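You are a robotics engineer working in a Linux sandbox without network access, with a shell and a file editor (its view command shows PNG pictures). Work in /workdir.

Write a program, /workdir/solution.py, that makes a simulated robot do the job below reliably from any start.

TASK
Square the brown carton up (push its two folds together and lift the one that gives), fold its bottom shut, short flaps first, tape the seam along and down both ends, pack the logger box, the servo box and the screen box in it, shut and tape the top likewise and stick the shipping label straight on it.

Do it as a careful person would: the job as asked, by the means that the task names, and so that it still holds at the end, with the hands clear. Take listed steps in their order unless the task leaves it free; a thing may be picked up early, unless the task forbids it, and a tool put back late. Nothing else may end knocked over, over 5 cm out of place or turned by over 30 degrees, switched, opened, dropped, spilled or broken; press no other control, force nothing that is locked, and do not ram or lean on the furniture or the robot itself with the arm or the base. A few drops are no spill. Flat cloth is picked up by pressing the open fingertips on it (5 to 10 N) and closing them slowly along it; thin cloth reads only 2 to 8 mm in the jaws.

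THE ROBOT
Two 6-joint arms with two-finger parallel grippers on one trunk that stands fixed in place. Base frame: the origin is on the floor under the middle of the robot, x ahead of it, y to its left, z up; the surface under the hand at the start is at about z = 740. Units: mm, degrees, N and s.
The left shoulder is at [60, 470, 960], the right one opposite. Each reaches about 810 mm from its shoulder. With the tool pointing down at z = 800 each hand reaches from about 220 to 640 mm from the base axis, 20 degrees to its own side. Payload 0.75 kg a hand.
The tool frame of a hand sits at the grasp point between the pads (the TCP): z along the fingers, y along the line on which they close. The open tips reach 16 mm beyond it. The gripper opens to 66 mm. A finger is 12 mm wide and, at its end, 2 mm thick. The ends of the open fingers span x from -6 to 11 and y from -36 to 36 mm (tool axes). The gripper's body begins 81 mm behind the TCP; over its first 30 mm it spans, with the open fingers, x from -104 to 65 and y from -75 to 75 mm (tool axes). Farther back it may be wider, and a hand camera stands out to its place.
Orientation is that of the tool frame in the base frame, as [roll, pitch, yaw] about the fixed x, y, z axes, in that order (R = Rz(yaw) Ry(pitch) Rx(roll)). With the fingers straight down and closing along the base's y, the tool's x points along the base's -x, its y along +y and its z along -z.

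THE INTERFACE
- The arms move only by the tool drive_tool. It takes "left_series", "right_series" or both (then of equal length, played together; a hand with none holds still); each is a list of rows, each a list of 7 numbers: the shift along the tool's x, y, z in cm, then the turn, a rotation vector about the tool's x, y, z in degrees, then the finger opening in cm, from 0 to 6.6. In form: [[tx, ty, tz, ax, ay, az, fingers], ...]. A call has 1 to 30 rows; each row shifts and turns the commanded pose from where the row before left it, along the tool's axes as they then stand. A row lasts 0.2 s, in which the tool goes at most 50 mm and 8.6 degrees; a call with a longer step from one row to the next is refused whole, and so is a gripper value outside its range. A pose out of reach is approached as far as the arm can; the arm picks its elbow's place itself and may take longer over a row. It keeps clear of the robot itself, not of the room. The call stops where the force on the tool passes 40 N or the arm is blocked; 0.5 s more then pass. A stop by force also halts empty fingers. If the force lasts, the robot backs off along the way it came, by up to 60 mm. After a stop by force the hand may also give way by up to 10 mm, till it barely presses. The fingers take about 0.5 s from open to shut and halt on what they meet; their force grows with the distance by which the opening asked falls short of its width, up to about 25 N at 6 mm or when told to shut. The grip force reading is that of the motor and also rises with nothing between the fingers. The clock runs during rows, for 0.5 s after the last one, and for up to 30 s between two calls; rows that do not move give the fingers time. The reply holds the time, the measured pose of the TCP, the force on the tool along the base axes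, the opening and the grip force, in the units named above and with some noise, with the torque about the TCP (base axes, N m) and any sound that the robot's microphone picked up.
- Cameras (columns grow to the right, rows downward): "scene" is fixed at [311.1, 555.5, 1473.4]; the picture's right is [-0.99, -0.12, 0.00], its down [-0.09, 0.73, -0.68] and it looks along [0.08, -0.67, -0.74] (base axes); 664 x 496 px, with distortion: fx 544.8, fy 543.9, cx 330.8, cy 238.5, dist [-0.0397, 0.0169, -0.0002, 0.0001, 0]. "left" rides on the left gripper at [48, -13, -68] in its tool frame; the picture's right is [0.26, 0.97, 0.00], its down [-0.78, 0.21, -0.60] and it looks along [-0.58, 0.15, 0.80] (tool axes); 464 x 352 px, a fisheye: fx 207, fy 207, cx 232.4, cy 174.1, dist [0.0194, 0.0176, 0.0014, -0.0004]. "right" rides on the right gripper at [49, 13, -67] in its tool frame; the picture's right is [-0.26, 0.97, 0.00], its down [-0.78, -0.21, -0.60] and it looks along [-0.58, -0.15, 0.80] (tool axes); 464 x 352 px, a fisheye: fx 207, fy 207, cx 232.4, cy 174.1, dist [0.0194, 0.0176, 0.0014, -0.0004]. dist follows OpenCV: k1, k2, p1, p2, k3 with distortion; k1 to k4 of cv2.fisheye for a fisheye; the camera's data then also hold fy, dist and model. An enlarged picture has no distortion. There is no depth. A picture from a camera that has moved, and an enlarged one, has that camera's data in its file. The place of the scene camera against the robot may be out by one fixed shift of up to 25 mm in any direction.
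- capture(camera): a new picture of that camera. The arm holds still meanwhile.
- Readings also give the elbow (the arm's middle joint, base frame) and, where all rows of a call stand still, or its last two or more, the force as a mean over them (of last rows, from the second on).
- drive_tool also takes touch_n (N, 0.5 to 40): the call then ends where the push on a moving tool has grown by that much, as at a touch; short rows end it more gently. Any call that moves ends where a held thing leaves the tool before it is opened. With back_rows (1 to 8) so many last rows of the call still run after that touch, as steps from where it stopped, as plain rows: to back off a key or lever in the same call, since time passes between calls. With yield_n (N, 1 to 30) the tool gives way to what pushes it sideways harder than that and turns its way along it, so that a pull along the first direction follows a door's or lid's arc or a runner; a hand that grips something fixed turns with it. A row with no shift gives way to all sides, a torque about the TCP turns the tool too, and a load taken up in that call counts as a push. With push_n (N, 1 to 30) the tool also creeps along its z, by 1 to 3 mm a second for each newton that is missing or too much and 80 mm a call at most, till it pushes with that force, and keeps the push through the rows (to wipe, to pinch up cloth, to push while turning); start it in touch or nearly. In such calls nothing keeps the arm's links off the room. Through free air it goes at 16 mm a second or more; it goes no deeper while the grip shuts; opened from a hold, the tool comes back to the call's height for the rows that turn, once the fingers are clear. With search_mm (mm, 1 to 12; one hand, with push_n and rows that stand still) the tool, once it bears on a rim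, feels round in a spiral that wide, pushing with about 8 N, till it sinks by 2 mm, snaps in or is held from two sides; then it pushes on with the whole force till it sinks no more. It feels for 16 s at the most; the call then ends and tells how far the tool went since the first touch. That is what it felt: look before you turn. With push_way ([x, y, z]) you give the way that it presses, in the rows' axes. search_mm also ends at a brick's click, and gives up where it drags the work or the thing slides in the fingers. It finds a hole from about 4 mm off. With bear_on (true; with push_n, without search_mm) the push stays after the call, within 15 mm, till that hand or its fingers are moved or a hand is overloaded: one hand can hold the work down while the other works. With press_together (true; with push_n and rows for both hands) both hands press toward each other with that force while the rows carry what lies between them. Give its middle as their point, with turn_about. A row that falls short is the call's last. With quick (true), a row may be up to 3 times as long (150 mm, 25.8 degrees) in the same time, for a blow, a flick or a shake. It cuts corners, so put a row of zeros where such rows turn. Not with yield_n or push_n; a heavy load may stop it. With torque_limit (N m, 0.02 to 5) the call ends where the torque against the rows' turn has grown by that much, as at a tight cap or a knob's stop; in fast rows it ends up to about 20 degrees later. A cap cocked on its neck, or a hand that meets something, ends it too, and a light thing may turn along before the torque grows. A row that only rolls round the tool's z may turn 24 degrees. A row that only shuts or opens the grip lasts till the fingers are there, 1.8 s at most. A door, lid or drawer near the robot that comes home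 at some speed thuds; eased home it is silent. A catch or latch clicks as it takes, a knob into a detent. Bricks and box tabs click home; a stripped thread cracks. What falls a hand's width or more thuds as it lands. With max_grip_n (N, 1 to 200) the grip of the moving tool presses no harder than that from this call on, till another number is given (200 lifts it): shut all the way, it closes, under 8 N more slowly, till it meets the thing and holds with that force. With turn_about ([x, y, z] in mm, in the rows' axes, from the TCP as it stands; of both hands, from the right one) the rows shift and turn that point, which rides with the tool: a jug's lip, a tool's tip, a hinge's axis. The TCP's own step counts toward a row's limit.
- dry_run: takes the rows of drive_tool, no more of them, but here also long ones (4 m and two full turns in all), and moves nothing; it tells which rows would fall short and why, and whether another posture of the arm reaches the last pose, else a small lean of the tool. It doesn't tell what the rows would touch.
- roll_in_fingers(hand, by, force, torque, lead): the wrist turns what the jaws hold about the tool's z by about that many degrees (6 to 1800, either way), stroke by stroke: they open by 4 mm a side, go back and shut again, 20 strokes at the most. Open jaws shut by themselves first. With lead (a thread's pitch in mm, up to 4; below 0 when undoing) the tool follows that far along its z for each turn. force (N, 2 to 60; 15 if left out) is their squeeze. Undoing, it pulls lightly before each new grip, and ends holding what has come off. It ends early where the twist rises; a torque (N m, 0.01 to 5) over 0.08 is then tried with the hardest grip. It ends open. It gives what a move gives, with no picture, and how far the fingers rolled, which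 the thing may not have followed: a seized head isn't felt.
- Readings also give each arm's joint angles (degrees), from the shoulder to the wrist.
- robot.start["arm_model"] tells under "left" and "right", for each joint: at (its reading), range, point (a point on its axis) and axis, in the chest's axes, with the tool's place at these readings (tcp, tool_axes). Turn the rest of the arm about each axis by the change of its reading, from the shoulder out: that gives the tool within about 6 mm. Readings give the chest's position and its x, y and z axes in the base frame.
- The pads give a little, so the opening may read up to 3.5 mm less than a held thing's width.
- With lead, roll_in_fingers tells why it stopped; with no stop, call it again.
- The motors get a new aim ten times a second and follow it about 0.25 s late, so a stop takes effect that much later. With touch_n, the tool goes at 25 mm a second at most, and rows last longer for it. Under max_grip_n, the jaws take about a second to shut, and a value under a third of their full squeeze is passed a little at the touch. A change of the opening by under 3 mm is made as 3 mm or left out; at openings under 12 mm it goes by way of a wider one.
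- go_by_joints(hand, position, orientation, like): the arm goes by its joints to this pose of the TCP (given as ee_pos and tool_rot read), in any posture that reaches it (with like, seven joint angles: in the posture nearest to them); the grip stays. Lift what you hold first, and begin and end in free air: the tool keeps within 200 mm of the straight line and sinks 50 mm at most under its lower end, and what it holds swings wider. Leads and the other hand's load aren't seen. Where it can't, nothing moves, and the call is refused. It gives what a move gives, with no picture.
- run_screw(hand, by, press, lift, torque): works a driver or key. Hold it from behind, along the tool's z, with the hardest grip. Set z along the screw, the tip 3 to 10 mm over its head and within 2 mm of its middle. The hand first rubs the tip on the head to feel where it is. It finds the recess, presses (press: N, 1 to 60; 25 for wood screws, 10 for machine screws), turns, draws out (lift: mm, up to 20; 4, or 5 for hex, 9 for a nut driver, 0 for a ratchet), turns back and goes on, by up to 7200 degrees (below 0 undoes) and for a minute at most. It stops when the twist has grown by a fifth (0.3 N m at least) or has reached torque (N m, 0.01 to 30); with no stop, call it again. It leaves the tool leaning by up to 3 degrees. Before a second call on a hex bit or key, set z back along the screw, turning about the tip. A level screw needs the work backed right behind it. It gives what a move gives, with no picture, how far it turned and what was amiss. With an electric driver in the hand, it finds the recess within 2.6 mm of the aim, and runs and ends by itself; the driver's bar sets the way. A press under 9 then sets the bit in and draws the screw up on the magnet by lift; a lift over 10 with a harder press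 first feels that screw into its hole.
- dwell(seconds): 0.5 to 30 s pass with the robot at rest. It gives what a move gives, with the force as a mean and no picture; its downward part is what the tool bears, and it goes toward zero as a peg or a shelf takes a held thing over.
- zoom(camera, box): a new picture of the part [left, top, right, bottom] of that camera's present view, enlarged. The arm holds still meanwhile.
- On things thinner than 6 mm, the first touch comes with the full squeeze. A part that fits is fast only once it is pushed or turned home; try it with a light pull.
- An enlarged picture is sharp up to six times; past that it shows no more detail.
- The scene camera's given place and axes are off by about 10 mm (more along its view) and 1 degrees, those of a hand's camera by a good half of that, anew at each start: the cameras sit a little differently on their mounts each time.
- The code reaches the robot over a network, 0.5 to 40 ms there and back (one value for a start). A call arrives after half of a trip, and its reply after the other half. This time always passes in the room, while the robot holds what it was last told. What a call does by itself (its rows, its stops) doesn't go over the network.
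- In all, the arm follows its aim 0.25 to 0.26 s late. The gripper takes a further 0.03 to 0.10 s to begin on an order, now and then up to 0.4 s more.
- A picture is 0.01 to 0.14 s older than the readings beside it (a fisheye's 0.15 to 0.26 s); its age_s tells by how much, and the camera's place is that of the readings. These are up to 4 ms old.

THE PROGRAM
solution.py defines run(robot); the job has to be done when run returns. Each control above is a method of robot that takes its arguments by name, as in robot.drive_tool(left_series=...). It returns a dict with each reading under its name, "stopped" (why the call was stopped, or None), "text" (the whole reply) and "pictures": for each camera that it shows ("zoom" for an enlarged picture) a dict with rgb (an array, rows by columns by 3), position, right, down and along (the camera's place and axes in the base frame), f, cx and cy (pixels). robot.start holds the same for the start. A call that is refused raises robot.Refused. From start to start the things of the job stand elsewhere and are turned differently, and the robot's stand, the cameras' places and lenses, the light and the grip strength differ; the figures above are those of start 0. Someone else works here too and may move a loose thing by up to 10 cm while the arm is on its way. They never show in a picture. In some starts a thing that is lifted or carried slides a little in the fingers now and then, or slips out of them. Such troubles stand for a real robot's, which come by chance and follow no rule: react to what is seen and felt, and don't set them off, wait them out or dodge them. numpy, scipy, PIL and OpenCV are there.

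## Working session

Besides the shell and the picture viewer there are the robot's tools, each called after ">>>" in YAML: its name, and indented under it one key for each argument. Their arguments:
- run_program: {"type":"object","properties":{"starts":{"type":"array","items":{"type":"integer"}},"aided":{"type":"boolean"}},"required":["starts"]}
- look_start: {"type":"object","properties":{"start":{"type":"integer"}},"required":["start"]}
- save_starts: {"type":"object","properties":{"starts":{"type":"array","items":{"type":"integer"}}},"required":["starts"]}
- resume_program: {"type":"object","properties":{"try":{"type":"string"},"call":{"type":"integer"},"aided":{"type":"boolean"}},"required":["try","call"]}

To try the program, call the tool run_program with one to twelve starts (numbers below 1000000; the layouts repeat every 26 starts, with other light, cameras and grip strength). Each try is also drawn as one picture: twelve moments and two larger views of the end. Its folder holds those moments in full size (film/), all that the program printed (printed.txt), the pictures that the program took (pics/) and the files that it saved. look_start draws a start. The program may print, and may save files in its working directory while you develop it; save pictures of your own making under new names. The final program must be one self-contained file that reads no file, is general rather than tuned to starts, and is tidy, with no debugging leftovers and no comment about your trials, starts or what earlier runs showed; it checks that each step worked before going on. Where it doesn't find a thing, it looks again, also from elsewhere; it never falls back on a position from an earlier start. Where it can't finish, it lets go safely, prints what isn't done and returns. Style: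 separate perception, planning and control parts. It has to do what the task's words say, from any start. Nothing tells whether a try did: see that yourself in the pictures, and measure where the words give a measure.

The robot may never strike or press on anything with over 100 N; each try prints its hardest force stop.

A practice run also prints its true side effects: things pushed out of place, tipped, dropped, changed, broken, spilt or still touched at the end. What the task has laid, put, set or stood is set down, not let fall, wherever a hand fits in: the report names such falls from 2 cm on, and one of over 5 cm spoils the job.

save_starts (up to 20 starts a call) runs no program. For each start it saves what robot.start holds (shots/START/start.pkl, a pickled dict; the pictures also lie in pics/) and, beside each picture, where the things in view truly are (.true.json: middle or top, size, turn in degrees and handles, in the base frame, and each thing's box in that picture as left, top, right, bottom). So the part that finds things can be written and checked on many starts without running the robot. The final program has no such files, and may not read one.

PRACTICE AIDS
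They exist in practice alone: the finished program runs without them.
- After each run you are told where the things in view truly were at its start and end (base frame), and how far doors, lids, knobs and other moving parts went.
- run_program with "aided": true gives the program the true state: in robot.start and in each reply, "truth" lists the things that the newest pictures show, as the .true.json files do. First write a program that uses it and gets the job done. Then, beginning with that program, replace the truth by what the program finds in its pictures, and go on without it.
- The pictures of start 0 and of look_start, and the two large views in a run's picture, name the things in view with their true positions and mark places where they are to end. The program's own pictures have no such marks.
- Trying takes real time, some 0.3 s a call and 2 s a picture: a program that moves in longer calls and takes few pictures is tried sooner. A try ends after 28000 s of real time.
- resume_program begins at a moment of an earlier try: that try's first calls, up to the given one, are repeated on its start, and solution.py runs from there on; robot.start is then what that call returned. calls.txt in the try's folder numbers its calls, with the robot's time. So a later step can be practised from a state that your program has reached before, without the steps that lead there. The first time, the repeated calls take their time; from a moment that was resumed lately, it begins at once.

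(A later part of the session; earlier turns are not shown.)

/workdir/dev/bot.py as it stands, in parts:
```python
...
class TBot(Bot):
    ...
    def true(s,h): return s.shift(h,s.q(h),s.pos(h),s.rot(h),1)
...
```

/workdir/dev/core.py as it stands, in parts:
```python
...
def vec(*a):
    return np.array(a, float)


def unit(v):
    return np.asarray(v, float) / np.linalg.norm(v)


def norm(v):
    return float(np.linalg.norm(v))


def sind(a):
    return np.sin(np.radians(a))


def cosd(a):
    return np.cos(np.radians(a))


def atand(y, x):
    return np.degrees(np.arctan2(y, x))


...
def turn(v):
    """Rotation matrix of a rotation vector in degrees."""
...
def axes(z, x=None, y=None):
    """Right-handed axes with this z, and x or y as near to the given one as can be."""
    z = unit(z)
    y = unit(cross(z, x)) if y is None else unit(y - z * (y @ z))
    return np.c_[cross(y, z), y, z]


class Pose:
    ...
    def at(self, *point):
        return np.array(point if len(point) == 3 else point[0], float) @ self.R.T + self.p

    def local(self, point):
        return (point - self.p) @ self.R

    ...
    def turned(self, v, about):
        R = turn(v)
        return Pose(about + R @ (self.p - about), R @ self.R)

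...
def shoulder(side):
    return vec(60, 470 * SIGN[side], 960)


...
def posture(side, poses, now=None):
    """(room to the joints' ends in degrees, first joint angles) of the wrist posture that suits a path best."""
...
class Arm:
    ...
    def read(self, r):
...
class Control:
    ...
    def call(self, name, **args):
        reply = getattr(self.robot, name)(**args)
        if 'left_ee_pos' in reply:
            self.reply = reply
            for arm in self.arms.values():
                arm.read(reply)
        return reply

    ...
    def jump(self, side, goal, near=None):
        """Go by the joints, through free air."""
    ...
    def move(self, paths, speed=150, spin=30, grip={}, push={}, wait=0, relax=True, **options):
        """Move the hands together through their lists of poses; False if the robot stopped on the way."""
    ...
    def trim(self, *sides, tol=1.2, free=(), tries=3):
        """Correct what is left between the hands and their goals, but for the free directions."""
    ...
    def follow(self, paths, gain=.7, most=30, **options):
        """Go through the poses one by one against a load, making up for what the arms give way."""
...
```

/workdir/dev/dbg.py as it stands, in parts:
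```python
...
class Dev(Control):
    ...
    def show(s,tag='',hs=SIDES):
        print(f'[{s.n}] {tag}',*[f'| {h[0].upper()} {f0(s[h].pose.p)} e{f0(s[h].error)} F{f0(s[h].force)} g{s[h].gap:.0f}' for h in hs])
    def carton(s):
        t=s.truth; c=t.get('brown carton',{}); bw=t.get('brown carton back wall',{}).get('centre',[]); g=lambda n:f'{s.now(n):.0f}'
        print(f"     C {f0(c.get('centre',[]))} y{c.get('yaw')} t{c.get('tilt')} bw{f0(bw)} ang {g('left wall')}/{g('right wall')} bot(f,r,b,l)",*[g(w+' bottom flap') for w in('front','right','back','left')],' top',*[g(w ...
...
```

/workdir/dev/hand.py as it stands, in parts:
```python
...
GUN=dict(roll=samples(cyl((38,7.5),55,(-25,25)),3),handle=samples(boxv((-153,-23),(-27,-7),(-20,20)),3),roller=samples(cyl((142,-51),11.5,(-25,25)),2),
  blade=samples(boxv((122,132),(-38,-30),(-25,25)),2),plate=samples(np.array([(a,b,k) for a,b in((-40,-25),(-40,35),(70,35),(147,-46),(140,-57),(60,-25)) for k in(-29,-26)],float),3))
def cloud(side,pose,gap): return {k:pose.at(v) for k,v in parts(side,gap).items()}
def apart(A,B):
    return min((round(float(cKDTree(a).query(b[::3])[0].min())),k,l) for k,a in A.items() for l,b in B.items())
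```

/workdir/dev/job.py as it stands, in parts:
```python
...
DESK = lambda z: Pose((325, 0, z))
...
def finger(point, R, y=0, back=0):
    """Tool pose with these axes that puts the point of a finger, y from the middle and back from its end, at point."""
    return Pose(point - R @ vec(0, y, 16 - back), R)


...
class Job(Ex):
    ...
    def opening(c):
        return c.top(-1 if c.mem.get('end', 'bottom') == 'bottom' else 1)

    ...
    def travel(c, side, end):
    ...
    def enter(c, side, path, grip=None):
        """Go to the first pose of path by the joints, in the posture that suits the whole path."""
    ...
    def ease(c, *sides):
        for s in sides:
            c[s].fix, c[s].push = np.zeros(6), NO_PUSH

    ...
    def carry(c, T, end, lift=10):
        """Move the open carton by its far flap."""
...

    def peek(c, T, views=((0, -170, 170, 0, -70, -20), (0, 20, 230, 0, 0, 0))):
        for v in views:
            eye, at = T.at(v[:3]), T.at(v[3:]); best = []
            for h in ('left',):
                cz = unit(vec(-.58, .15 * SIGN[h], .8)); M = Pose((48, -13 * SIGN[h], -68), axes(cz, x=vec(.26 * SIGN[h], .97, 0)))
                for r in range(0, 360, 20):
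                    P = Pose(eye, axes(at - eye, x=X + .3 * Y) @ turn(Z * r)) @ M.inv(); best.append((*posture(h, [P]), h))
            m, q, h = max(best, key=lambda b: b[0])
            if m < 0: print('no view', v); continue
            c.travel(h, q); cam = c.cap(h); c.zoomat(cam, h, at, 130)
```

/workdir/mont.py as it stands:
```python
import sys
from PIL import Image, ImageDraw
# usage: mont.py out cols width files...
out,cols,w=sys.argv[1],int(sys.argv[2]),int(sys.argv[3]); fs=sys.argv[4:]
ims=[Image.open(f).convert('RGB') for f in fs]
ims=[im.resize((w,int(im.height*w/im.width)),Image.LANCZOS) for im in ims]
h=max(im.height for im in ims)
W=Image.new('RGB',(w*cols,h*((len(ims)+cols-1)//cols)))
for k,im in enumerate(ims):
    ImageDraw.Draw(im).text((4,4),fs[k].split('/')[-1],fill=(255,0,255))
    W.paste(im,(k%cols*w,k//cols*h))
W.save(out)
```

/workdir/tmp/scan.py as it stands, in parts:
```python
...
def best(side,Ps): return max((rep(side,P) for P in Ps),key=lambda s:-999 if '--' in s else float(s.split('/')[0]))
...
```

>>> resume_program:
  try: "082_start0"
  call: 218
  aided: true

```text
start 0: the program ran to its end; ended at 391 s after 65 calls; force stops 0; side effects: parcel back top is still touched; parcel right top is still touched; parcel front top is still touched; picture: runs/083_start0/film.png
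truly, at the start (base frame, mm): brown carton middle [324.0, -44.0, 742.0], turned -94.0 degrees; logger box middle [542.0, 143.0, 760.0], turned -27.0 degrees; brown carton inside top [284.0, -41.0, 818.0], turned -94.0 degrees; servo box middle [605.0, -196.0, 757.0], turned 141.0 degrees; screen box middle [520.0, -31.0, 755.0], turned 75.0 degrees; shipping label middle [539.0, -321.0, 815.0], turned -87.0 degrees; brown carton back top flap middle [396.0, -200.0, 751.0], turned to 0.0 degrees (shut 90.0, open 0.0); brown carton back wall middle [312.0, -194.0, 751.0], turned to 178.0 degrees (shut 90.0, open 0.0); brown carton back bottom flap middle [229.0, -187.0, 751.0], turned to 0.0 degrees (shut 90.0, open 0.0); brown carton front top flap middle [407.0, -51.0, 742.0], turned to 0.0 degrees (shut 90.0, open 0.0); label feeder middle [565.0, -320.0, 777.0], turned -87.0 degrees; brown carton left top flap middle [406.0, -15.0, 748.0], turned to 0.0 degrees (shut 90.0, open 0.0); brown carton left wall middle [327.0, -9.0, 748.0], turned to 2.0 degrees (shut 90.0, open 0.0); brown carton front bottom flap middle [240.0, -38.0, 742.0], turned to 0.0 degrees (shut 90.0, open 0.0); brown carton left bottom flap middle [247.0, -3.0, 748.0], turned to 0.0 degrees (shut 90.0, open 0.0); red tape gun middle [458.0, -501.0, 769.0], turned 3.0 degrees
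truly, at the end (base frame, mm): brown carton middle [362.0, -18.0, 801.0], turned 76.0 degrees; logger box middle [542.0, 143.0, 760.0], turned -27.0 degrees; servo box middle [605.0, -196.0, 757.0], turned 141.0 degrees; screen box middle [520.0, -31.0, 755.0], turned 75.0 degrees; shipping label middle [539.0, -321.0, 815.0], turned -87.0 degrees; brown carton back top flap middle [427.0, -37.0, 952.0], turned to 15.3 degrees (shut 90.0, open 0.0); brown carton right top flap middle [403.0, 84.0, 912.0], turned to 1.9 degrees (shut 90.0, open 0.0); brown carton front top flap middle [317.0, -7.0, 871.0], turned to 5.2 degrees (shut 90.0, open 0.0); brown carton back wall middle [482.0, -50.0, 892.0], turned to 89.5 degrees (shut 90.0, open 0.0); brown carton right wall middle [449.0, 75.0, 848.0], turned to 90.5 degrees (shut 90.0, open 0.0); brown carton left top flap middle [350.0, -132.0, 910.0], turned to 0.3 degrees (shut 90.0, open 0.0); brown carton back bottom flap middle [479.0, -48.0, 832.0], turned to 89.9 degrees (shut 90.0, open 0.0); brown carton front bottom flap middle [418.0, -31.0, 787.0], turned to 89.9 degrees (shut 90.0, open 0.0); brown carton left wall middle [396.0, -142.0, 845.0], turned to 90.5 degrees (shut 90.0, open 0.0); brown carton left bottom flap middle [429.0, -111.0, 812.0], turned to 89.7 degrees (shut 90.0, open 0.0); yellow cloth middle [577.0, 343.0, 763.0], its own corners [[670.0, 352.0, 741.0], [631.0, 289.0, 741.0], [522.0, 301.0, 741.0], [547.0, 438.0, 750.0]], 22% lying open
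truly, parts that move: brown carton back top flap turns from 90 (shut) to 0 (open) degrees: 0 at the start, -2.6 to 15.3 on the way, 15.3 at the end; brown carton back wall turns from 90 (shut) to 0 (open) degrees: 178 at the start, 89.4 to 178 on the way, 89.5 at the end; brown carton back bottom flap turns from 90 (shut) to 0 (open) degrees: 0 at the start, 0 to 90 on the way, 89.9 at the end; brown carton front top flap turns from 90 (shut) to 0 (open) degrees: 0 at the start, 0 to 6.7 on the way, 5.2 at the end; brown carton left top flap turns from 90 (shut) to 0 (open) degrees: 0 at the start, 0 to 0.3 on the way, 0.3 at the end; brown carton left wall turns from 90 (shut) to 0 (open) degrees: 2 at the start, 2 to 90.6 on the way, 90.5 at the end; brown carton front bottom flap turns from 90 (shut) to 0 (open) degrees: 0 at the start, 0 to 90 on the way, 89.9 at the end; brown carton left bottom flap turns from 90 (shut) to 0 (open) degrees: 0 at the start, 0 to 89.7 on the way, 89.7 at the end
9]))
     gun  c[502 -499 877] y4.0 t37 in hand: c[-46 18 23] h[28 -1 -32]
[237] down sh 90/90 long 90.0/90.0 sw 3.7 90.6 [389 -219 861] y-142.0 r:F[-1 -1 -4] e[1 -1 1] x[1 0 3]
     gun  c[461 -501 769] y3.0 t0 in hand: c[-42 18 149] h[51 -0 149]
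     box [341 -159 861] u[-0.79, -0.62, 0.0] v[0.0, -0.0, -1.0] th91 bot(f,r,b,l) 90 90 90 90 top 2 - - 0 res 0.6
   room 26   travel left 2 2 hops [ 81.1  25.  107.9  47.1 -44.6 -47.9]
   room 14   travel right 1 1 hops [   5.5   33.2   92.8   64.6  109.2 -147.6]
[252] clamped | L [266 -97 885] e[1 -1 -0 0 0 -0] F[-6 5 -4] g45 | R [383 -245 885] e[-0 2 -1 0 0 0] F[6 -6 0] g47
[253] up | L [353 94 903] e[-8 -3 -1 0 1 -1] F[-5 10 -1] g45 | R [379 -93 899] e[2 -0 -5 -0 0 0] F[7 -7 -5] g47
     box [348 -3 881] u[0.0, 0.02, 1.0] v[-0.99, -0.15, 0.0] th91 bot(f,r,b,l) 90 90 90 90 top 1 -0 2 0 res 0.9
[255] down | L [355 94 876] e[-6 -3 2 -0 1 -1] F[-0 8 1] g45 | R [378 -94 872] e[1 -1 -2 -0 0 0] F[-4 -13 2] g47
     box [349 -3 854] u[-0.0, 0.01, 1.0] v[-0.99, -0.13, -0.0] th91 bot(f,r,b,l) 90 90 90 90 top 1 -0 2 0 res 0.8
     box [349 -3 854] u[-0.0, 0.01, 1.0] v[-0.99, -0.13, -0.0] th91 bot(f,r,b,l) 90 90 90 90 top 1 -0 2 0 res 0.8
   room 23   travel left 1 1 hops [ 39.   14.8 140.7 -41.9 -66.  -29.1]
   room 20   travel right 2 4 hops [ 27.2  20.1 127.5 -71.5 -71.4 -14.6]
[270] clamped | L [310 89 853] e[0 0 -1 0 -0 0] F[-0 6 -6] g40 | R [335 -99 855] e[0 1 -1 0 -0 0] F[3 -5 -3] g40
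[271] up | L [333 94 842] e[-6 -1 -2 0 0 -1] F[-5 11 1] g40 | R [351 -94 843] e[-4 0 -1 -0 0 0] F[-3 -10 1] g40
     box [347 -0 819] u[0.99, 0.11, -0.0] v[0.0, 0.02, 1.0] th91 bot(f,r,b,l) 90 90 90 90 top 1 -0 1 0 res 0.8
[273] down | L [334 94 813] e[-4 -1 -1 0 0 -0] F[-2 11 -1] g40 | R [352 -94 813] e[-3 0 -1 -0 0 0] F[-2 -12 1] g40
     box [349 0 788] u[1.0, 0.1, -0.0] v[0.0, -0.0, 1.0] th91 bot(f,r,b,l) 90 90 90 90 top 1 -0 1 0 res 0.8
     box [349 0 788] u[1.0, 0.1, -0.0] v[0.0, -0.0, 1.0] th91 bot(f,r,b,l) 90 90 90 90 top 1 -0 1 0 res 0.8
[349.3   0.1 833.1] [[ 0.1  1.   0. ]
 [-1.   0.1  0. ]
 [ 0.  -0.   1. ]]
   room 28   travel right 2 2 hops [ 58.1  21.1  81.3 -12.7  68.8  56.2]
   pinched 2.5 24.9
[291] STOP stopped in row 3 (right hand): the arm was blocked; the commanded pose is now the measured one
[292] STOP stopped in row 9 (right hand): the arm was blocked; the commanded pose is now the measured one
     box [422 -34 847] u[0.24, 0.97, 0.01] v[-0.57, 0.13, 0.81] th90 bot(f,r,b,l) 90 90 90 90 top 5 2 15 0 res 0.9
```

View /workdir/runs/083_start0/film.png

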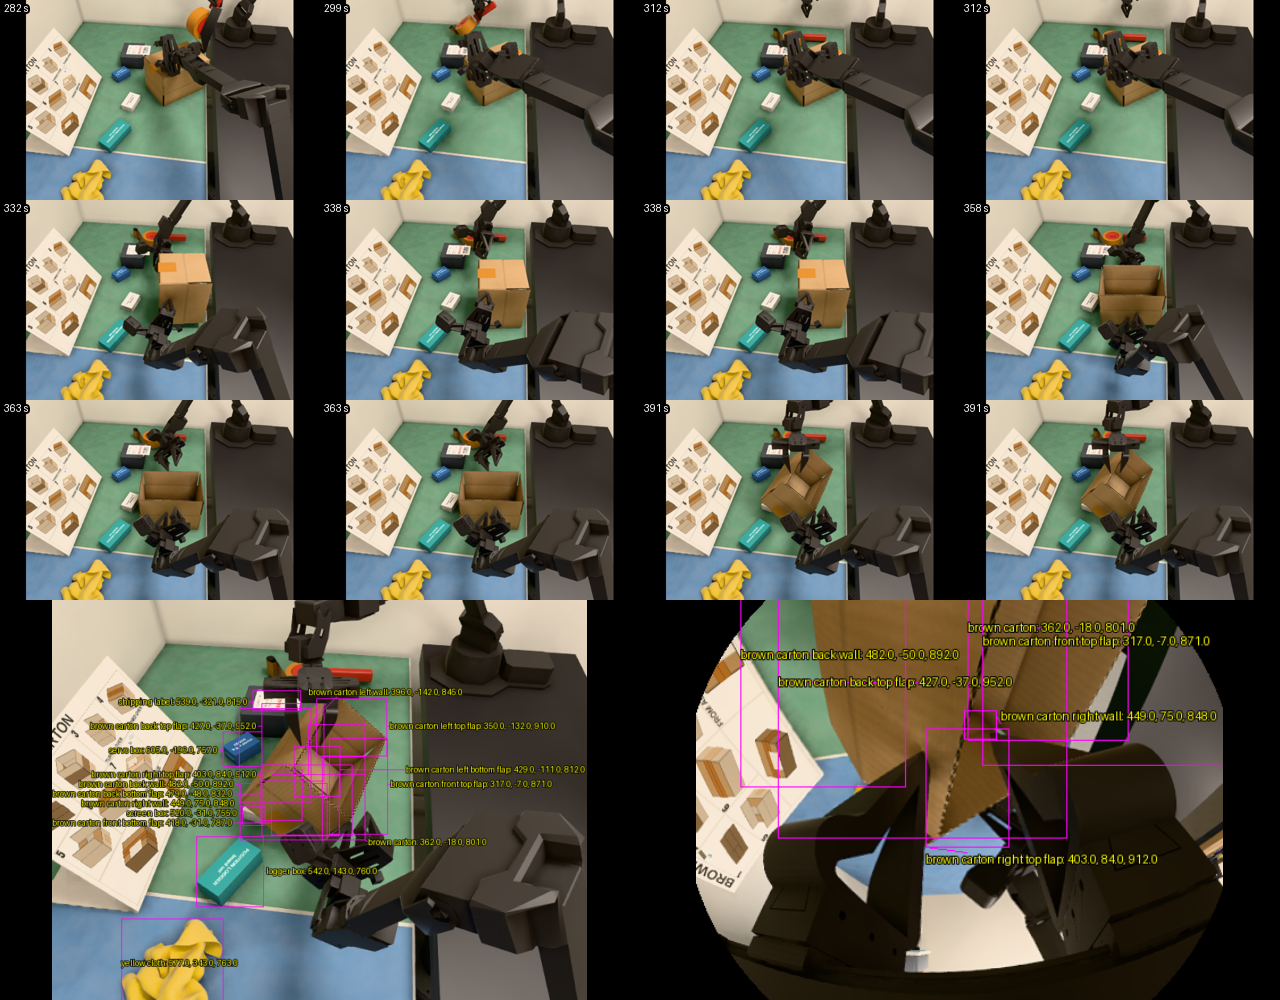

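```bash
cd /workdir
cat > tmp/s13.py <<'E'
import sys; sys.path.insert(0,'/workdir/dev')
from job import *
import json,glob,itertools
names=set()
for i in range(26):
    t={}
    for f in glob.glob(f'/workdir/shots/{i}/pics/*.true.json'):
        for k in json.load(open(f))['things']: t[k['name']]=k
    names|=set(t)
    o=[]
    for n in ('logger box','servo box','screen box'):
        if n not in t: o.append('-'); continue
        b=t[n]; sz=b['size']; yaw=b['yaw']+(90 if sz[1]>sz[0] else 0); best=None
        for h in SIDES:
            for tilt,side,dy in itertools.product(range(-60,61,5),(0,-10,10),(0,-10,10,-20,20)):
                R=turn(Z*(yaw+dy))@turn(Y*tilt)@turn(X*side)@axes(-Z,y=Y)
                q=ik(h,finger(vec(*b['centre'][:2],740+sz[2]-14),R),None,None)
                if q is None or q[2]<35: continue
                cost=abs(tilt)+abs(side)*5+abs(dy)*2
                if best is None or cost<best[0]: best=(cost,h[0],tilt,side,dy)
        o.append(f"{f0(b['centre'][:2])}{best and best[1:]}")
    print(i,*o,[f0(v['centre']) for k,v in t.items() if 'cloth' in k])
print(names)
E
python3 tmp/s13.py; grep -n "" runs/083_start0/calls.txt | sed -n '258,272p'
```

```text
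0 [542 143]('l', 0, 0, 0) [605 -196]('r', 10, 0, 0) [520 -31]('r', -15, 0, 0) []
1 [364 184]('l', 0, 0, 0) [584 179]('l', -5, 0, 0) [569 -72]('r', -25, 0, 0) []
2 [562 185]('l', 0, 0, 0) [381 85]('l', 0, 0, 0) [584 -85]('r', -30, 0, 0) []
3 [556 28]('l', -25, 0, 0) [569 125]('l', -25, 0, 10) [627 -256]('r', -5, 0, 0) []
4 [365 207]('l', 0, 0, 0) [574 119]('l', -20, 0, 0) [638 -90]('r', 30, 0, 0) []
5 [413 154]('l', 0, 0, 0) [567 37]('l', 25, 0, 0) [604 -144]('r', -15, 0, 0) []
6 [458 80]('l', 0, 0, 0) [581 -155]('r', -10, 0, 0) [552 -281]('r', 0, 0, 0) []
7 [454 226]('l', 0, 0, 0) [647 112]('l', 50, 0, -20) [565 6]('r', 35, 0, 0) []
8 [317 213]('l', 0, 0, 0) [456 180]('l', 0, 0, 0) [608 67]('r', 60, 0, 0) []
9 [611 29]('l', -35, 0, 0) [583 161]('l', 10, 0, 0) [674 -129]('r', 55, 0, 0) []
10 [610 100]('l', 40, 0, 0) [591 -210]('r', 0, 0, 0) [599 -87]('r', 30, 0, 0) []
11 [448 79]('l', 0, 0, 0) [322 131]('l', 0, 0, 0) [634 -120]('r', 50, 0, 10) []
12 [338 125]('l', 0, 0, 0) [603 108]('l', -20, 0, 0) [590 -15]('l', -45, 0, 0) []
13 [416 98]('l', 0, 0, 0) [609 55]('l', -30, 0, 0) [640 -103]('r', -60, 0, 20) []
14 [601 -39]('l', 50, 0, 0) [397 181]('l', 0, 0, 0) [576 -185]('r', 0, 0, 0) ['[577 343 763]']
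15 [383 202]('l', 0, 0, 0) [609 54]('r', 60, 0, 0) [606 -82]('r', -40, 0, -10) []
16 [290 148]('l', 0, 0, 0) [522 178]('l', 0, 0, 0) [393 137]('l', 0, 0, 0) ['[627 393 763]']
17 [356 210]('l', 0, 0, 0) [581 150]('l', -10, 0, 0) [608 -150]('r', -30, 0, -10) []
18 [324 138]('l', 0, 0, 0) [438 222]('l', 0, 0, 0) [613 -155]('r', 20, 0, 0) []
19 [391 125]('l', 0, 0, 0) [565 136]('l', -5, 0, 0) [508 47]('l', -10, 0, 0) []
20 [581 -31]('l', -40, 0, 0) [449 152]('l', 0, 0, 0) [583 135]('l', -15, 0, 0) []
21 [526 27]('l', 15, 0, 0) [462 -126]('r', 0, 0, 0) [450 213]('l', 0, 0, 0) []
22 [370 219]('l', 0, 0, 0) [304 68]('l', 0, 0, 0) [539 197]('l', 0, 0, 0) ['[627 393 763]']
23 [322 121]('l', 0, 0, 0) [583 -35]('r', 50, 0, 0) [492 116]('l', 0, 0, 0) []
24 [387 172]('l', 0, 0, 0) [543 47]('l', -15, 0, 0) [612 -81]('r', 35, 0, -10) []
25 [417 166]('l', 0, 0, 0) [611 165]('l', 20, 0, 0) [639 -165]('r', -25, 0, 0) []
{'brown carton left wall', 'brown carton back bottom flap', 'brown carton left top flap', 'brown carton front bottom flap', 'brown carton left bottom flap', 'servo box', 'yellow cloth', 'brown carton inside', 'brown carton back wall', 'logger box', 'brown carton right bottom flap', 'screen box', 'brown carton front top flap', 'brown carton back top flap', 'shipping label', 'brown carton right top flap', 'brown carton', 'label feeder', 'red tape gun'}
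258:258 352.9 s drive_tool
259:259 357.6 s drive_tool
260:260 357.6 s capture
261:261 359.4 s drive_tool
262:262 360.5 s drive_tool
263:263 361.8 s drive_tool
264:264 363.3 s drive_tool
265:265 363.3 s capture
266:266 363.3 s capture
267:267 364.5 s drive_tool
268:268 366.1 s go_by_joints
269:269 368.9 s go_by_joints
270:270 370.0 s drive_tool
271:271 371.5 s drive_tool
272:272 372.6 s drive_tool
```

```bash
cd /workdir; cat > solution.py <<'E'
import sys; sys.path.insert(0,'/workdir/dev')
from job import *
def run(robot):
    c=Job(robot,0); L,R=c['left'],c['right']; down=axes(-Z,y=Y)
    c.jump('left',Pose((350,450,1000),down)); c.cap('left'); c.jump('left',Pose((400,300,1000),turn(-30*Y)@down)); c.cap('left')
    c.cap('scene'); c.carton()
    t=c.T('brown carton'); F=Pose(t['centre'],turn(Z*t['yaw'])); g=F@finger(vec(75,0,9),axes(-Z,y=X))
    c.enter('right',[g+Z*60,g],66); c.move(dict(right=g+Z*15)); c.trim('right')
    c.move(dict(right=g),push=dict(right=(-8*Z,16*Z)),speed=30,wait=1); c.show('pressed',['right'])
    for k in range(1,5):
        c.follow(dict(right=[g.turned(Z*4*k,g.p)+vec(0,15,0)*k]),speed=40); c.show('',['right']); c.cap('scene'); c.carton()
    c.ease('right'); c.move(dict(right=R.goal+Z*100))
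    t=c.T('servo box'); p=vec(*t['centre'][:2],740+t['size'][2]); d=unit((p-shoulder('right'))*vec(1,1,0))
    g=finger(p,axes(d*sind(40)-Z*cosd(40),x=-Z))
    c.enter('right',[g+Z*60,g],20); c.move(dict(right=g+Z*15)); c.trim('right')
    c.move(dict(right=g+Z*2),push=dict(right=(-4*Z,16*Z)),speed=30,wait=1); c.show('pressed',['right'])
    for k in range(1,5):
        c.follow(dict(right=[g+Z*2+vec(-8,10,0)*k]),speed=40); c.show('',['right']); c.cap('scene'); print(c.T('servo box'))
    c.ease('right'); c.move(dict(right=R.goal+Z*100))
E
```

```text
(no output)
```

>>> run_program:
  starts: [0]
  aided: true

```text
start 0: the program ran to its end; ended at 31 s after 33 calls; force stops 1, the hardest at 40 N; side effects: none; picture: runs/084_start0/film.png
truly, at the start (base frame, mm): brown carton middle [324.0, -44.0, 742.0], turned -94.0 degrees; logger box middle [542.0, 143.0, 760.0], turned -27.0 degrees; brown carton inside top [284.0, -41.0, 818.0], turned -94.0 degrees; servo box middle [605.0, -196.0, 757.0], turned 141.0 degrees; screen box middle [520.0, -31.0, 755.0], turned 75.0 degrees; shipping label middle [539.0, -321.0, 815.0], turned -87.0 degrees; brown carton back top flap middle [396.0, -200.0, 751.0], turned to 0.0 degrees (shut 90.0, open 0.0); brown carton back wall middle [312.0, -194.0, 751.0], turned to 178.0 degrees (shut 90.0, open 0.0); brown carton back bottom flap middle [229.0, -187.0, 751.0], turned to 0.0 degrees (shut 90.0, open 0.0); brown carton front top flap middle [407.0, -51.0, 742.0], turned to 0.0 degrees (shut 90.0, open 0.0); label feeder middle [565.0, -320.0, 777.0], turned -87.0 degrees; brown carton left top flap middle [406.0, -15.0, 748.0], turned to 0.0 degrees (shut 90.0, open 0.0); brown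 carton left wall middle [327.0, -9.0, 748.0], turned to 2.0 degrees (shut 90.0, open 0.0); brown carton front bottom flap middle [240.0, -38.0, 742.0], turned to 0.0 degrees (shut 90.0, open 0.0); brown carton left bottom flap middle [247.0, -3.0, 748.0], turned to 0.0 degrees (shut 90.0, open 0.0); red tape gun middle [458.0, -501.0, 769.0], turned 3.0 degrees
truly, at the end (base frame, mm): brown carton middle [323.0, -6.0, 742.0], turned -90.0 degrees; logger box middle [542.0, 143.0, 760.0], turned -27.0 degrees; servo box middle [581.0, -164.0, 757.0], turned 142.0 degrees; screen box middle [520.0, -31.0, 755.0], turned 75.0 degrees; shipping label middle [539.0, -321.0, 815.0], turned -87.0 degrees; label feeder middle [565.0, -320.0, 777.0], turned -87.0 degrees; brown carton back top flap middle [408.0, -155.0, 751.0], turned to 0.0 degrees (shut 90.0, open 0.0); brown carton front top flap middle [407.0, -5.0, 742.0], turned to 0.0 degrees (shut 90.0, open 0.0); brown carton back wall middle [324.0, -156.0, 751.0], turned to 178.0 degrees (shut 90.0, open 0.0); brown carton left top flap middle [403.0, 30.0, 748.0], turned to 0.0 degrees (shut 90.0, open 0.0); carton leaflet middle [792.0, 33.0, 873.0], turned -89.0 degrees; yellow cloth middle [577.0, 343.0, 763.0], its own corners [[670.0, 352.0, 741.0], [631.0, 289.0, 741.0], [522.0, 301.0, 741.0], [547.0, 438.0, 750.0]], 22% lying open; brown carton left wall middle [323.0, 29.0, 748.0], turned to 2.0 degrees (shut 90.0, open 0.0); brown carton back bottom flap middle [240.0, -157.0, 751.0], turned to 0.0 degrees (shut 90.0, open 0.0); red tape gun middle [458.0, -501.0, 769.0], turned 3.0 degrees; brown carton front bottom flap middle [239.0, -7.0, 742.0], turned to 0.0 degrees (shut 90.0, open 0.0)
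truly, parts that move: brown carton back top flap turns from 90 (shut) to 0 (open) degrees: 0 at the start, 0 to 0 on the way, 0 at the end; brown carton back wall turns from 90 (shut) to 0 (open) degrees: 178 at the start, 178 to 178 on the way, 178 at the end; brown carton back bottom flap turns from 90 (shut) to 0 (open) degrees: 0 at the start, 0 to 0 on the way, 0 at the end; brown carton front top flap turns from 90 (shut) to 0 (open) degrees: 0 at the start, 0 to 0 on the way, 0 at the end; brown carton left top flap turns from 90 (shut) to 0 (open) degrees: 0 at the start, 0 to 0 on the way, 0 at the end; brown carton left wall turns from 90 (shut) to 0 (open) degrees: 2 at the start, 2 to 2 on the way, 2 at the end; brown carton front bottom flap turns from 90 (shut) to 0 (open) degrees: 0 at the start, 0 to 0 on the way, 0 at the end; brown carton left bottom flap turns from 90 (shut) to 0 (open) degrees: 0 at the start, 0 to 0 on the way, 0 at the end
     C [324 -44 742] y-94.0 t0 bw[312 -194 751] ang 2/nan bot(f,r,b,l) 0 nan 0 0  top 0 nan 0 0
   room 34   travel right 1 2 hops [  53.6   27.3   97.8    0.    54.9 -122.4]
[10] pressed | R [317 -120 770] e[-2 -1 3 -0 -0 1] F[-6 -8 12] g65
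[11] STOP stopped in row 2 (right hand): the force on the tool passed its limit at 40 N (the readings are from after the
[11]  | R [321 -115 771] e[0 0 0 0 0 0] F[1 0 2] g65
     C [326 -40 742] y-94.0 t0 bw[314 -190 751] ang 2/nan bot(f,r,b,l) 0 nan 0 0  top 0 nan 0 0
[13]  | R [323 -93 770] e[4 -4 3 -0 -0 -1] F[-8 -15 10] g66
     C [326 -35 742] y-94.0 t0 bw[316 -185 751] ang 2/nan bot(f,r,b,l) 0 nan 0 0  top 0 nan 0 0
[15]  | R [324 -78 770] e[5 -4 3 -0 -0 -2] F[-7 -16 11] g66
     C [325 -21 742] y-92.0 t0 bw[320 -171 751] ang 2/nan bot(f,r,b,l) 0 nan 0 0  top 0 nan 0 0
[17]  | R [324 -61 770] e[5 -2 3 -0 -1 -2] F[-8 -20 16] g66
     C [323 -6 742] y-90.0 t0 bw[324 -156 751] ang 2/nan bot(f,r,b,l) 0 nan 0 0  top 0 nan 0 0
   room 27   travel right 1 1 hops [26.7 35.7 88.7 -0.  15.6  0. ]
[24] pressed | R [598 -199 793] e[3 1 5 0 -1 0] F[-5 -4 8] g20
[25]  | R [595 -198 794] e[7 -7 6 0 -1 -1] F[14 5 -3] g20
{'name': 'servo box', 'centre': [605.0, -195.0, 757.0], 'size': [50.0, 75.0, 34.0], 'yaw': 141.0, 'tilt': 0, 'foot_top_z': [740.0, 774.0]}
[27]  | R [588 -190 794] e[8 -9 5 1 -1 -2] F[12 4 -0] g20
{'name': 'servo box', 'centre': [599.0, -188.0, 757.0], 'size': [50.0, 75.0, 34.0], 'yaw': 141.0, 'tilt': 0, 'foot_top_z': [740.0, 774.0]}
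[29]  | R [586 -188 794] e[14 -17 5 0 -2 -3] F[8 -2 7] g20
{'name': 'servo box', 'centre': [598.0, -188.0, 757.0], 'size': [50.0, 75.0, 34.0], 'yaw': 141.0, 'tilt': 1, 'foot_top_z': [740.0, 774.0]}
[31]  | R [575 -169 793] e[11 -8 5 1 -2 -4] F[5 -7 12] g20
{'name': 'servo box', 'centre': [588.0, -170.0, 757.0], 'size': [50.0, 75.0, 34.0], 'yaw': 141.0, 'tilt': 0, 'foot_top_z': [739.0, 774.0]}
```

```bash
cd /workdir
cat > tmp/s14.py <<'E'
import sys; sys.path.insert(0,'/workdir/dev')
from job import *
import json,glob,itertools
from hand import *
for i in range(26):
    t={}
    for f in glob.glob(f'/workdir/shots/{i}/pics/*.true.json'):
        for k in json.load(open(f))['things']: t[k['name']]=k
    b=t.get('brown carton'); 
    if b: F=Pose((*b['centre'][:2],740),turn(Z*b['yaw']))
    else:
        a=t.get('brown carton left wall'); bb=t.get('brown carton left top flap'); cc=t.get('brown carton back top flap')
        if not (bb and cc): print(i,'no carton',[n for n in t if 'carton' in n]); continue
        d=vec(*cc['centre'])-vec(*bb['centre']); F=Pose((*cc['centre'][:2],740),turn(Z*(atand(d[1],d[0])-1.2))); F=F+F.R@vec(-150,-83,0)
    o=[f0(F.p[:2]),round(atand(F.R[1,0],F.R[0,0]))]
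    if 'red tape gun' in t:
        g=t['red tape gun']; G=Pose(g['centre'],turn(Z*g['yaw'])); gun={k:G.at(v) for k,v in GUN.items()}
        loc=F.local(np.vstack(list(gun.values()))); m=np.abs(loc[:,1])<50
        o.append(('gap',round(loc[m,0].min()-260) if m.any() else None))
        for tl,R in ((47,axes(-X*sind(47)-Z*cosd(47),x=-Y)),(20,axes(-X*sind(20)-Z*cosd(20),x=-Z)),(0,axes(-Z,x=X))):
            o.append((tl,apart(cloud('right',F@finger(vec(272,0,5),R),0),gun)[0]))
    o.append(round(posture('left',[F@finger(vec(-120,0,3),axes(X*sind(47)-Z*cosd(47),x=-Y))])[0]))
    print(i,*o)
E
python3 tmp/s14.py; python3 mont.py tmp/m.png 2 464 runs/084_start0/pics/*_left.png | tail -1; ls runs/084_start0/pics/*_left.png
```

```text
0 [324 -44] -94 ('gap', 208) (47, 51) (20, 109) (0, 144) 30
1 [347 -39] -81 ('gap', 220) (47, 40) (20, 111) (0, 142) 33
2 [377 -108] -84 ('gap', 98) (47, 0) (20, 22) (0, 57) 26
3 [415 -155] -90 ('gap', 66) (47, 0) (20, 16) (0, 38) 16
4 [371 -70] -66 ('gap', 117) (47, 0) (20, 23) (0, 62) 32
5 [393 -117] -103 ('gap', 95) (47, 1) (20, 20) (0, 55) 15
6 [377 -100] -101 ('gap', 251) (47, 42) (20, 112) (0, 146) 19
7 [371 -67] -81 ('gap', 113) (47, 6) (20, 40) (0, 67) 30
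8 [423 -112] -89 20
9 [416 -55] -90 ('gap', 66) (47, 0) (20, 15) (0, 37) 24
10 [343 -50] -76 ('gap', 154) (47, 4) (20, 58) (0, 93) 33
11 [395 -150] -51 ('gap', None) (47, 87) (20, 89) (0, 109) 24
12 [372 -86] -109 ('gap', None) (47, 64) (20, 137) (0, 169) 16
13 [400 -186] -104 ('gap', None) (47, 24) (20, 47) (0, 55) 4
14 [310 -7] -83 36
15 [415 -55] -90 ('gap', 66) (47, 0) (20, 16) (0, 38) 24
16 [372 -62] -97 24
17 [381 -7] -92 ('gap', 148) (47, 13) (20, 62) (0, 95) 29
18 [341 -55] -80 32
19 [415 -155] -90 ('gap', 66) (47, 0) (20, 16) (0, 38) 16
20 [283 -27] -87 35
21 [294 29] -103 ('gap', None) (47, 53) (20, 123) (0, 156) 33
22 [475 -18] -111 4
23 [378 -71] -76 ('gap', 148) (47, 20) (20, 76) (0, 104) 30
24 [365 -117] -75 ('gap', 85) (47, 0) (20, 15) (0, 44) 28
25 [396 -100] -77 ('gap', 2) (47, 0) (20, 0) (0, 0) 27
runs/084_start0/pics/000_left.png
runs/084_start0/pics/002_left.png
runs/084_start0/pics/004_left.png
```

View /workdir/tmp/m.png

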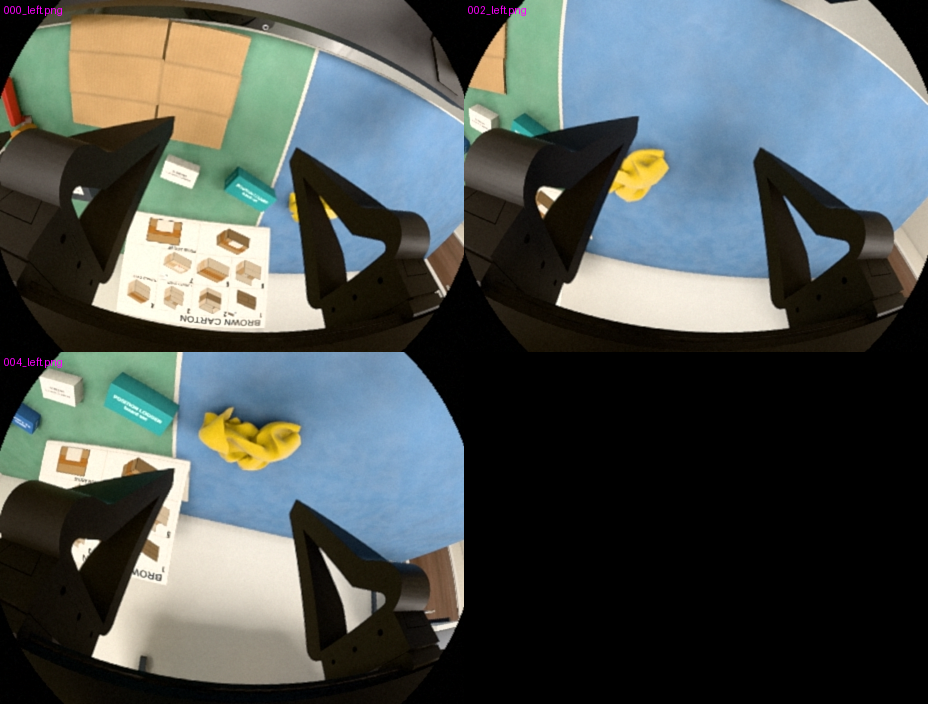

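```bash
cd /workdir; python3 - <<'E'
s=open('dev/job.py').read()
b=s.index("    def peek")
new='''    def park(c, *sides):
        for s in sides:
            c.travel(s, ik(s, Pose((300, SIGN[s] * 400, 1000), axes(-Z, y=Y)), vec(0, 0, 0, 0, 90, 0)))

    def find_box(c, name):
        c.cap('scene'); t = c.T(name); size = vec(*t['size'])
        return Pose(t['centre'], turn(Z * (t['yaw'] + 90 * (size[1] > size[0])))), vec(max(size[:2]), min(size[:2]), size[2])

    def shift_box(c, side, box, size, end, tilt, over, depth=12):
        arm = c[side]
        grasps = [finger(vec(depth * sind(tilt) / 2, 0, size[2] / 2 - depth), axes(X * sind(tilt) - Z * cosd(tilt), y=Y))]
        grasp = grasps[0]
        if box.R[:, 0] @ (box.p - shoulder(side)) < 0: box = box @ Pose(R=turn(180 * Z))
        a, b = box @ grasp, end @ grasp
        high = lambda p: p + Z * (over + size[2] - depth + 16 - p.p[2])
        c.enter(side, [a + Z * 70, a, high(a), high(b), b], 66)
        c.move({side: a + Z * 30}); c.trim(side)
        c.move({side: a}, speed=50); c.trim(side); f = c.call('dwell', seconds=.5) and arm.force
        c.move({side: None}, grip={side: 0}, wait=4); print('   held', arm.gap, arm.squeeze)
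        arm.load = (.1, 20 * Z)
        c.move({side: [high(a), high(b)]}, speed=120); c.show('over', [side]); c.trim(side); c.cap(side)
        for z in (60, 25, 8, 0):
            c.move({side: b + Z * z}, speed=60); c.trim(side, free=[Z], tries=1); c.show(z, [side])
        arm.load = (0, Z); c.cap('scene'); c.box()
        c.move({side: None}, grip={side: size[1] + 9}, wait=3)
        c.move({side: b + Z * 30}, speed=60); c.move({side: high(b)}, speed=120); c.cap(side)

'''
s=s[:b]+new+s[b:]
open('dev/job.py','w').write(s)
E
cat > solution.py <<'E'
import sys; sys.path.insert(0,'/workdir/dev')
from job import *
def run(robot):
    c=Job(robot,0); c.mem['end']='top'; c.park('left')
    T=c.opening()
    if T.R[1,0]>0: T=T@Pose((0,0,0),turn(180*Z))
    c.mem['T']=T; c.carry(T,DESK(T.p[2])); c.park('right'); T=c.opening()
    for name,side,y,z in (('logger box','left',-32,0),('servo box','right',31,0),('screen box','right',-32,40)):
        box,size=c.find_box(name)
        c.shift_box(side,box,size,T@Pose((-10,y,747+z+size[2]/2-T.p[2])),14,930); c.park(side); c.cap('scene'); print(c.T(name)); T=c.opening()
E
```

```text
(no output)
```

>>> resume_program:
  try: "083_start0"
  call: 265
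  aided: true

```text
start 0: the program crashed; ended at 390 s after 17 calls; force stops 0; side effects: none; picture: runs/085_start0/film.png
truly, at the start (base frame, mm): brown carton middle [324.0, -44.0, 742.0], turned -94.0 degrees; logger box middle [542.0, 143.0, 760.0], turned -27.0 degrees; brown carton inside top [284.0, -41.0, 818.0], turned -94.0 degrees; servo box middle [605.0, -196.0, 757.0], turned 141.0 degrees; screen box middle [520.0, -31.0, 755.0], turned 75.0 degrees; shipping label middle [539.0, -321.0, 815.0], turned -87.0 degrees; brown carton back top flap middle [396.0, -200.0, 751.0], turned to 0.0 degrees (shut 90.0, open 0.0); brown carton back wall middle [312.0, -194.0, 751.0], turned to 178.0 degrees (shut 90.0, open 0.0); brown carton back bottom flap middle [229.0, -187.0, 751.0], turned to 0.0 degrees (shut 90.0, open 0.0); brown carton front top flap middle [407.0, -51.0, 742.0], turned to 0.0 degrees (shut 90.0, open 0.0); label feeder middle [565.0, -320.0, 777.0], turned -87.0 degrees; brown carton left top flap middle [406.0, -15.0, 748.0], turned to 0.0 degrees (shut 90.0, open 0.0); brown carton left wall middle [327.0, -9.0, 748.0], turned to 2.0 degrees (shut 90.0, open 0.0); brown carton front bottom flap middle [240.0, -38.0, 742.0], turned to 0.0 degrees (shut 90.0, open 0.0); brown carton left bottom flap middle [247.0, -3.0, 748.0], turned to 0.0 degrees (shut 90.0, open 0.0); red tape gun middle [458.0, -501.0, 769.0], turned 3.0 degrees
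truly, at the end (base frame, mm): brown carton middle [253.0, -3.0, 788.0], turned 91.0 degrees; logger box middle [542.0, 143.0, 760.0], turned -27.0 degrees; servo box middle [605.0, -196.0, 757.0], turned 141.0 degrees; screen box middle [520.0, -31.0, 755.0], turned 75.0 degrees; shipping label middle [539.0, -321.0, 815.0], turned -87.0 degrees; red tape gun middle [461.0, -501.0, 769.0], turned 3.0 degrees; brown carton left top flap middle [332.0, -114.0, 867.0], turned to 0.3 degrees (shut 90.0, open 0.0); brown carton right top flap middle [328.0, 110.0, 867.0], turned to -0.0 degrees (shut 90.0, open 0.0); label feeder middle [565.0, -320.0, 777.0], turned -87.0 degrees; brown carton left wall middle [331.0, -114.0, 787.0], turned to 90.6 degrees (shut 90.0, open 0.0); brown carton right wall middle [328.0, 110.0, 787.0], turned to 90.6 degrees (shut 90.0, open 0.0); yellow cloth middle [577.0, 343.0, 763.0], its own corners [[670.0, 352.0, 741.0], [631.0, 289.0, 741.0], [522.0, 301.0, 741.0], [547.0, 438.0, 750.0]], 22% lying open; brown carton left bottom flap middle [331.0, -76.0, 746.0], turned to 89.7 degrees (shut 90.0, open 0.0); brown carton right bottom flap middle [328.0, 71.0, 746.0], turned to 89.7 degrees (shut 90.0, open 0.0); brown carton front top flap middle [254.0, -3.0, 871.0], turned to 1.3 degrees (shut 90.0, open 0.0); brown carton back top flap middle [406.0, -2.0, 871.0], turned to 0.3 degrees (shut 90.0, open 0.0)
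truly, parts that move: brown carton back top flap turns from 90 (shut) to 0 (open) degrees: 0 at the start, -1.7 to 1.4 on the way, 0.3 at the end; brown carton back wall turns from 90 (shut) to 0 (open) degrees: 178 at the start, 89.4 to 178 on the way, 89.4 at the end; brown carton back bottom flap turns from 90 (shut) to 0 (open) degrees: 0 at the start, 0 to 90 on the way, 89.9 at the end; brown carton front top flap turns from 90 (shut) to 0 (open) degrees: 0 at the start, 0 to 2.3 on the way, 1.3 at the end; brown carton left top flap turns from 90 (shut) to 0 (open) degrees: 0 at the start, 0 to 0.3 on the way, 0.3 at the end; brown carton left wall turns from 90 (shut) to 0 (open) degrees: 2 at the start, 2 to 90.6 on the way, 90.6 at the end; brown carton front bottom flap turns from 90 (shut) to 0 (open) degrees: 0 at the start, 0 to 90 on the way, 89.9 at the end; brown carton left bottom flap turns from 90 (shut) to 0 (open) degrees: 0 at the start, 0 to 89.7 on the way, 89.7 at the end
resumed; match 0.05 call 278
   travel left 2 2 hops [ 16.3 -19.4 121.6  -0.   77.8  16.3]
     box [349 0 788] u[1.0, 0.1, -0.0] v[0.0, -0.0, 1.0] th91 bot(f,r,b,l) 90 90 90 90 top 1 -0 1 0 res 0.8
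   room 28   travel right 2 2 hops [ 58.1  21.1  81.3 -12.7  68.8  56.2]
   pinched 2.5 24.5
   travel right 1 1 hops [ 16.3 -19.4 121.6   0.   77.8  16.3]
     box [330 -2 788] u[-0.02, 1.0, -0.0] v[0.0, 0.0, 1.0] th91 bot(f,r,b,l) - 90 - 90 top 1 -0 0 0 res 0.9
   room -361Traceback (most recent call last):
  File "<frozen runpy>", line 203, in _run_module_as_main
  File "<frozen runpy>", line 88, in _run_code
  File "solution.py", line 10, in run
    c.shift_box(side,box,size,T@Pose((-10,y,747+z+size[2]/2-T.p[2])),14,930); c.park(side); c.cap('scene'); print(c.T(name)); T=c.opening()
    ~~~~~~~~~~~^^^^^^^^^^^^^^^^^^^^^^^^^^^^^^^^^^^^^^^^^^^^^^^^^^^^^^^^^^^^^
  File "/workdir/dev/job.py", line 271, in shift_box
    c.enter(side, [a + Z * 70, a, high(a), high(b), b], 66)
    ~~~~~~~^^^^^^^^^^^^^^^^^^^^^^^^^^^^^^^^^^^^^^^^^^^^^^^^
  File "/workdir/dev/job.py", line 80, in enter
    if room < 0: raise Failed(f'the {side} hand cannot reach {path[-1].p.round()}')
                 ^^^^^^^^^^^^^^^^^^^^^^^^^^^^^^^^^^^^^^^^^^^^^^^^^^^^^^^^^^^^^^^^^^
core.Failed: the left hand cannot reach [318. -34. 791.]
```

```bash
cd /workdir; python3 - <<'E'
s=open('dev/job.py').read()
s=s.replace("""        c.enter(side, [a + Z * 70, a, high(a), high(b), b], 66)""","""        r = (a.p - shoulder(side)) * vec(1, 1, 0); ha = high(a) - unit(r) * max(0, norm(r) - 500)
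        c.enter(side, [a + Z * 50, a, ha, high(b), b], 66)""").replace("c.move({side: [high(a), high(b)]}, speed=120)","c.move({side: [a + Z * 60, ha, high(b)]}, speed=120)")
open('dev/job.py','w').write(s)
E
cat > solution.py <<'E'
import sys; sys.path.insert(0,'/workdir/dev')
from job import *
def run(robot):
    c=Job(robot,0); T=c.mem['T']
    for name,side,y,z in (('logger box','left',-32,0),('servo box','right',31,0),('screen box','right',-32,40)):
        box,size=c.find_box(name)
        c.shift_box(side,box,size,T@Pose((-10,y,747+z+size[2]/2-T.p[2])),14,930); c.park(side); c.cap('scene'); print(c.T(name)); T=c.opening()
E
tail -2 runs/085_start0/calls.txt
```

```text
281 389.3 s capture
282 390.2 s drive_tool
```

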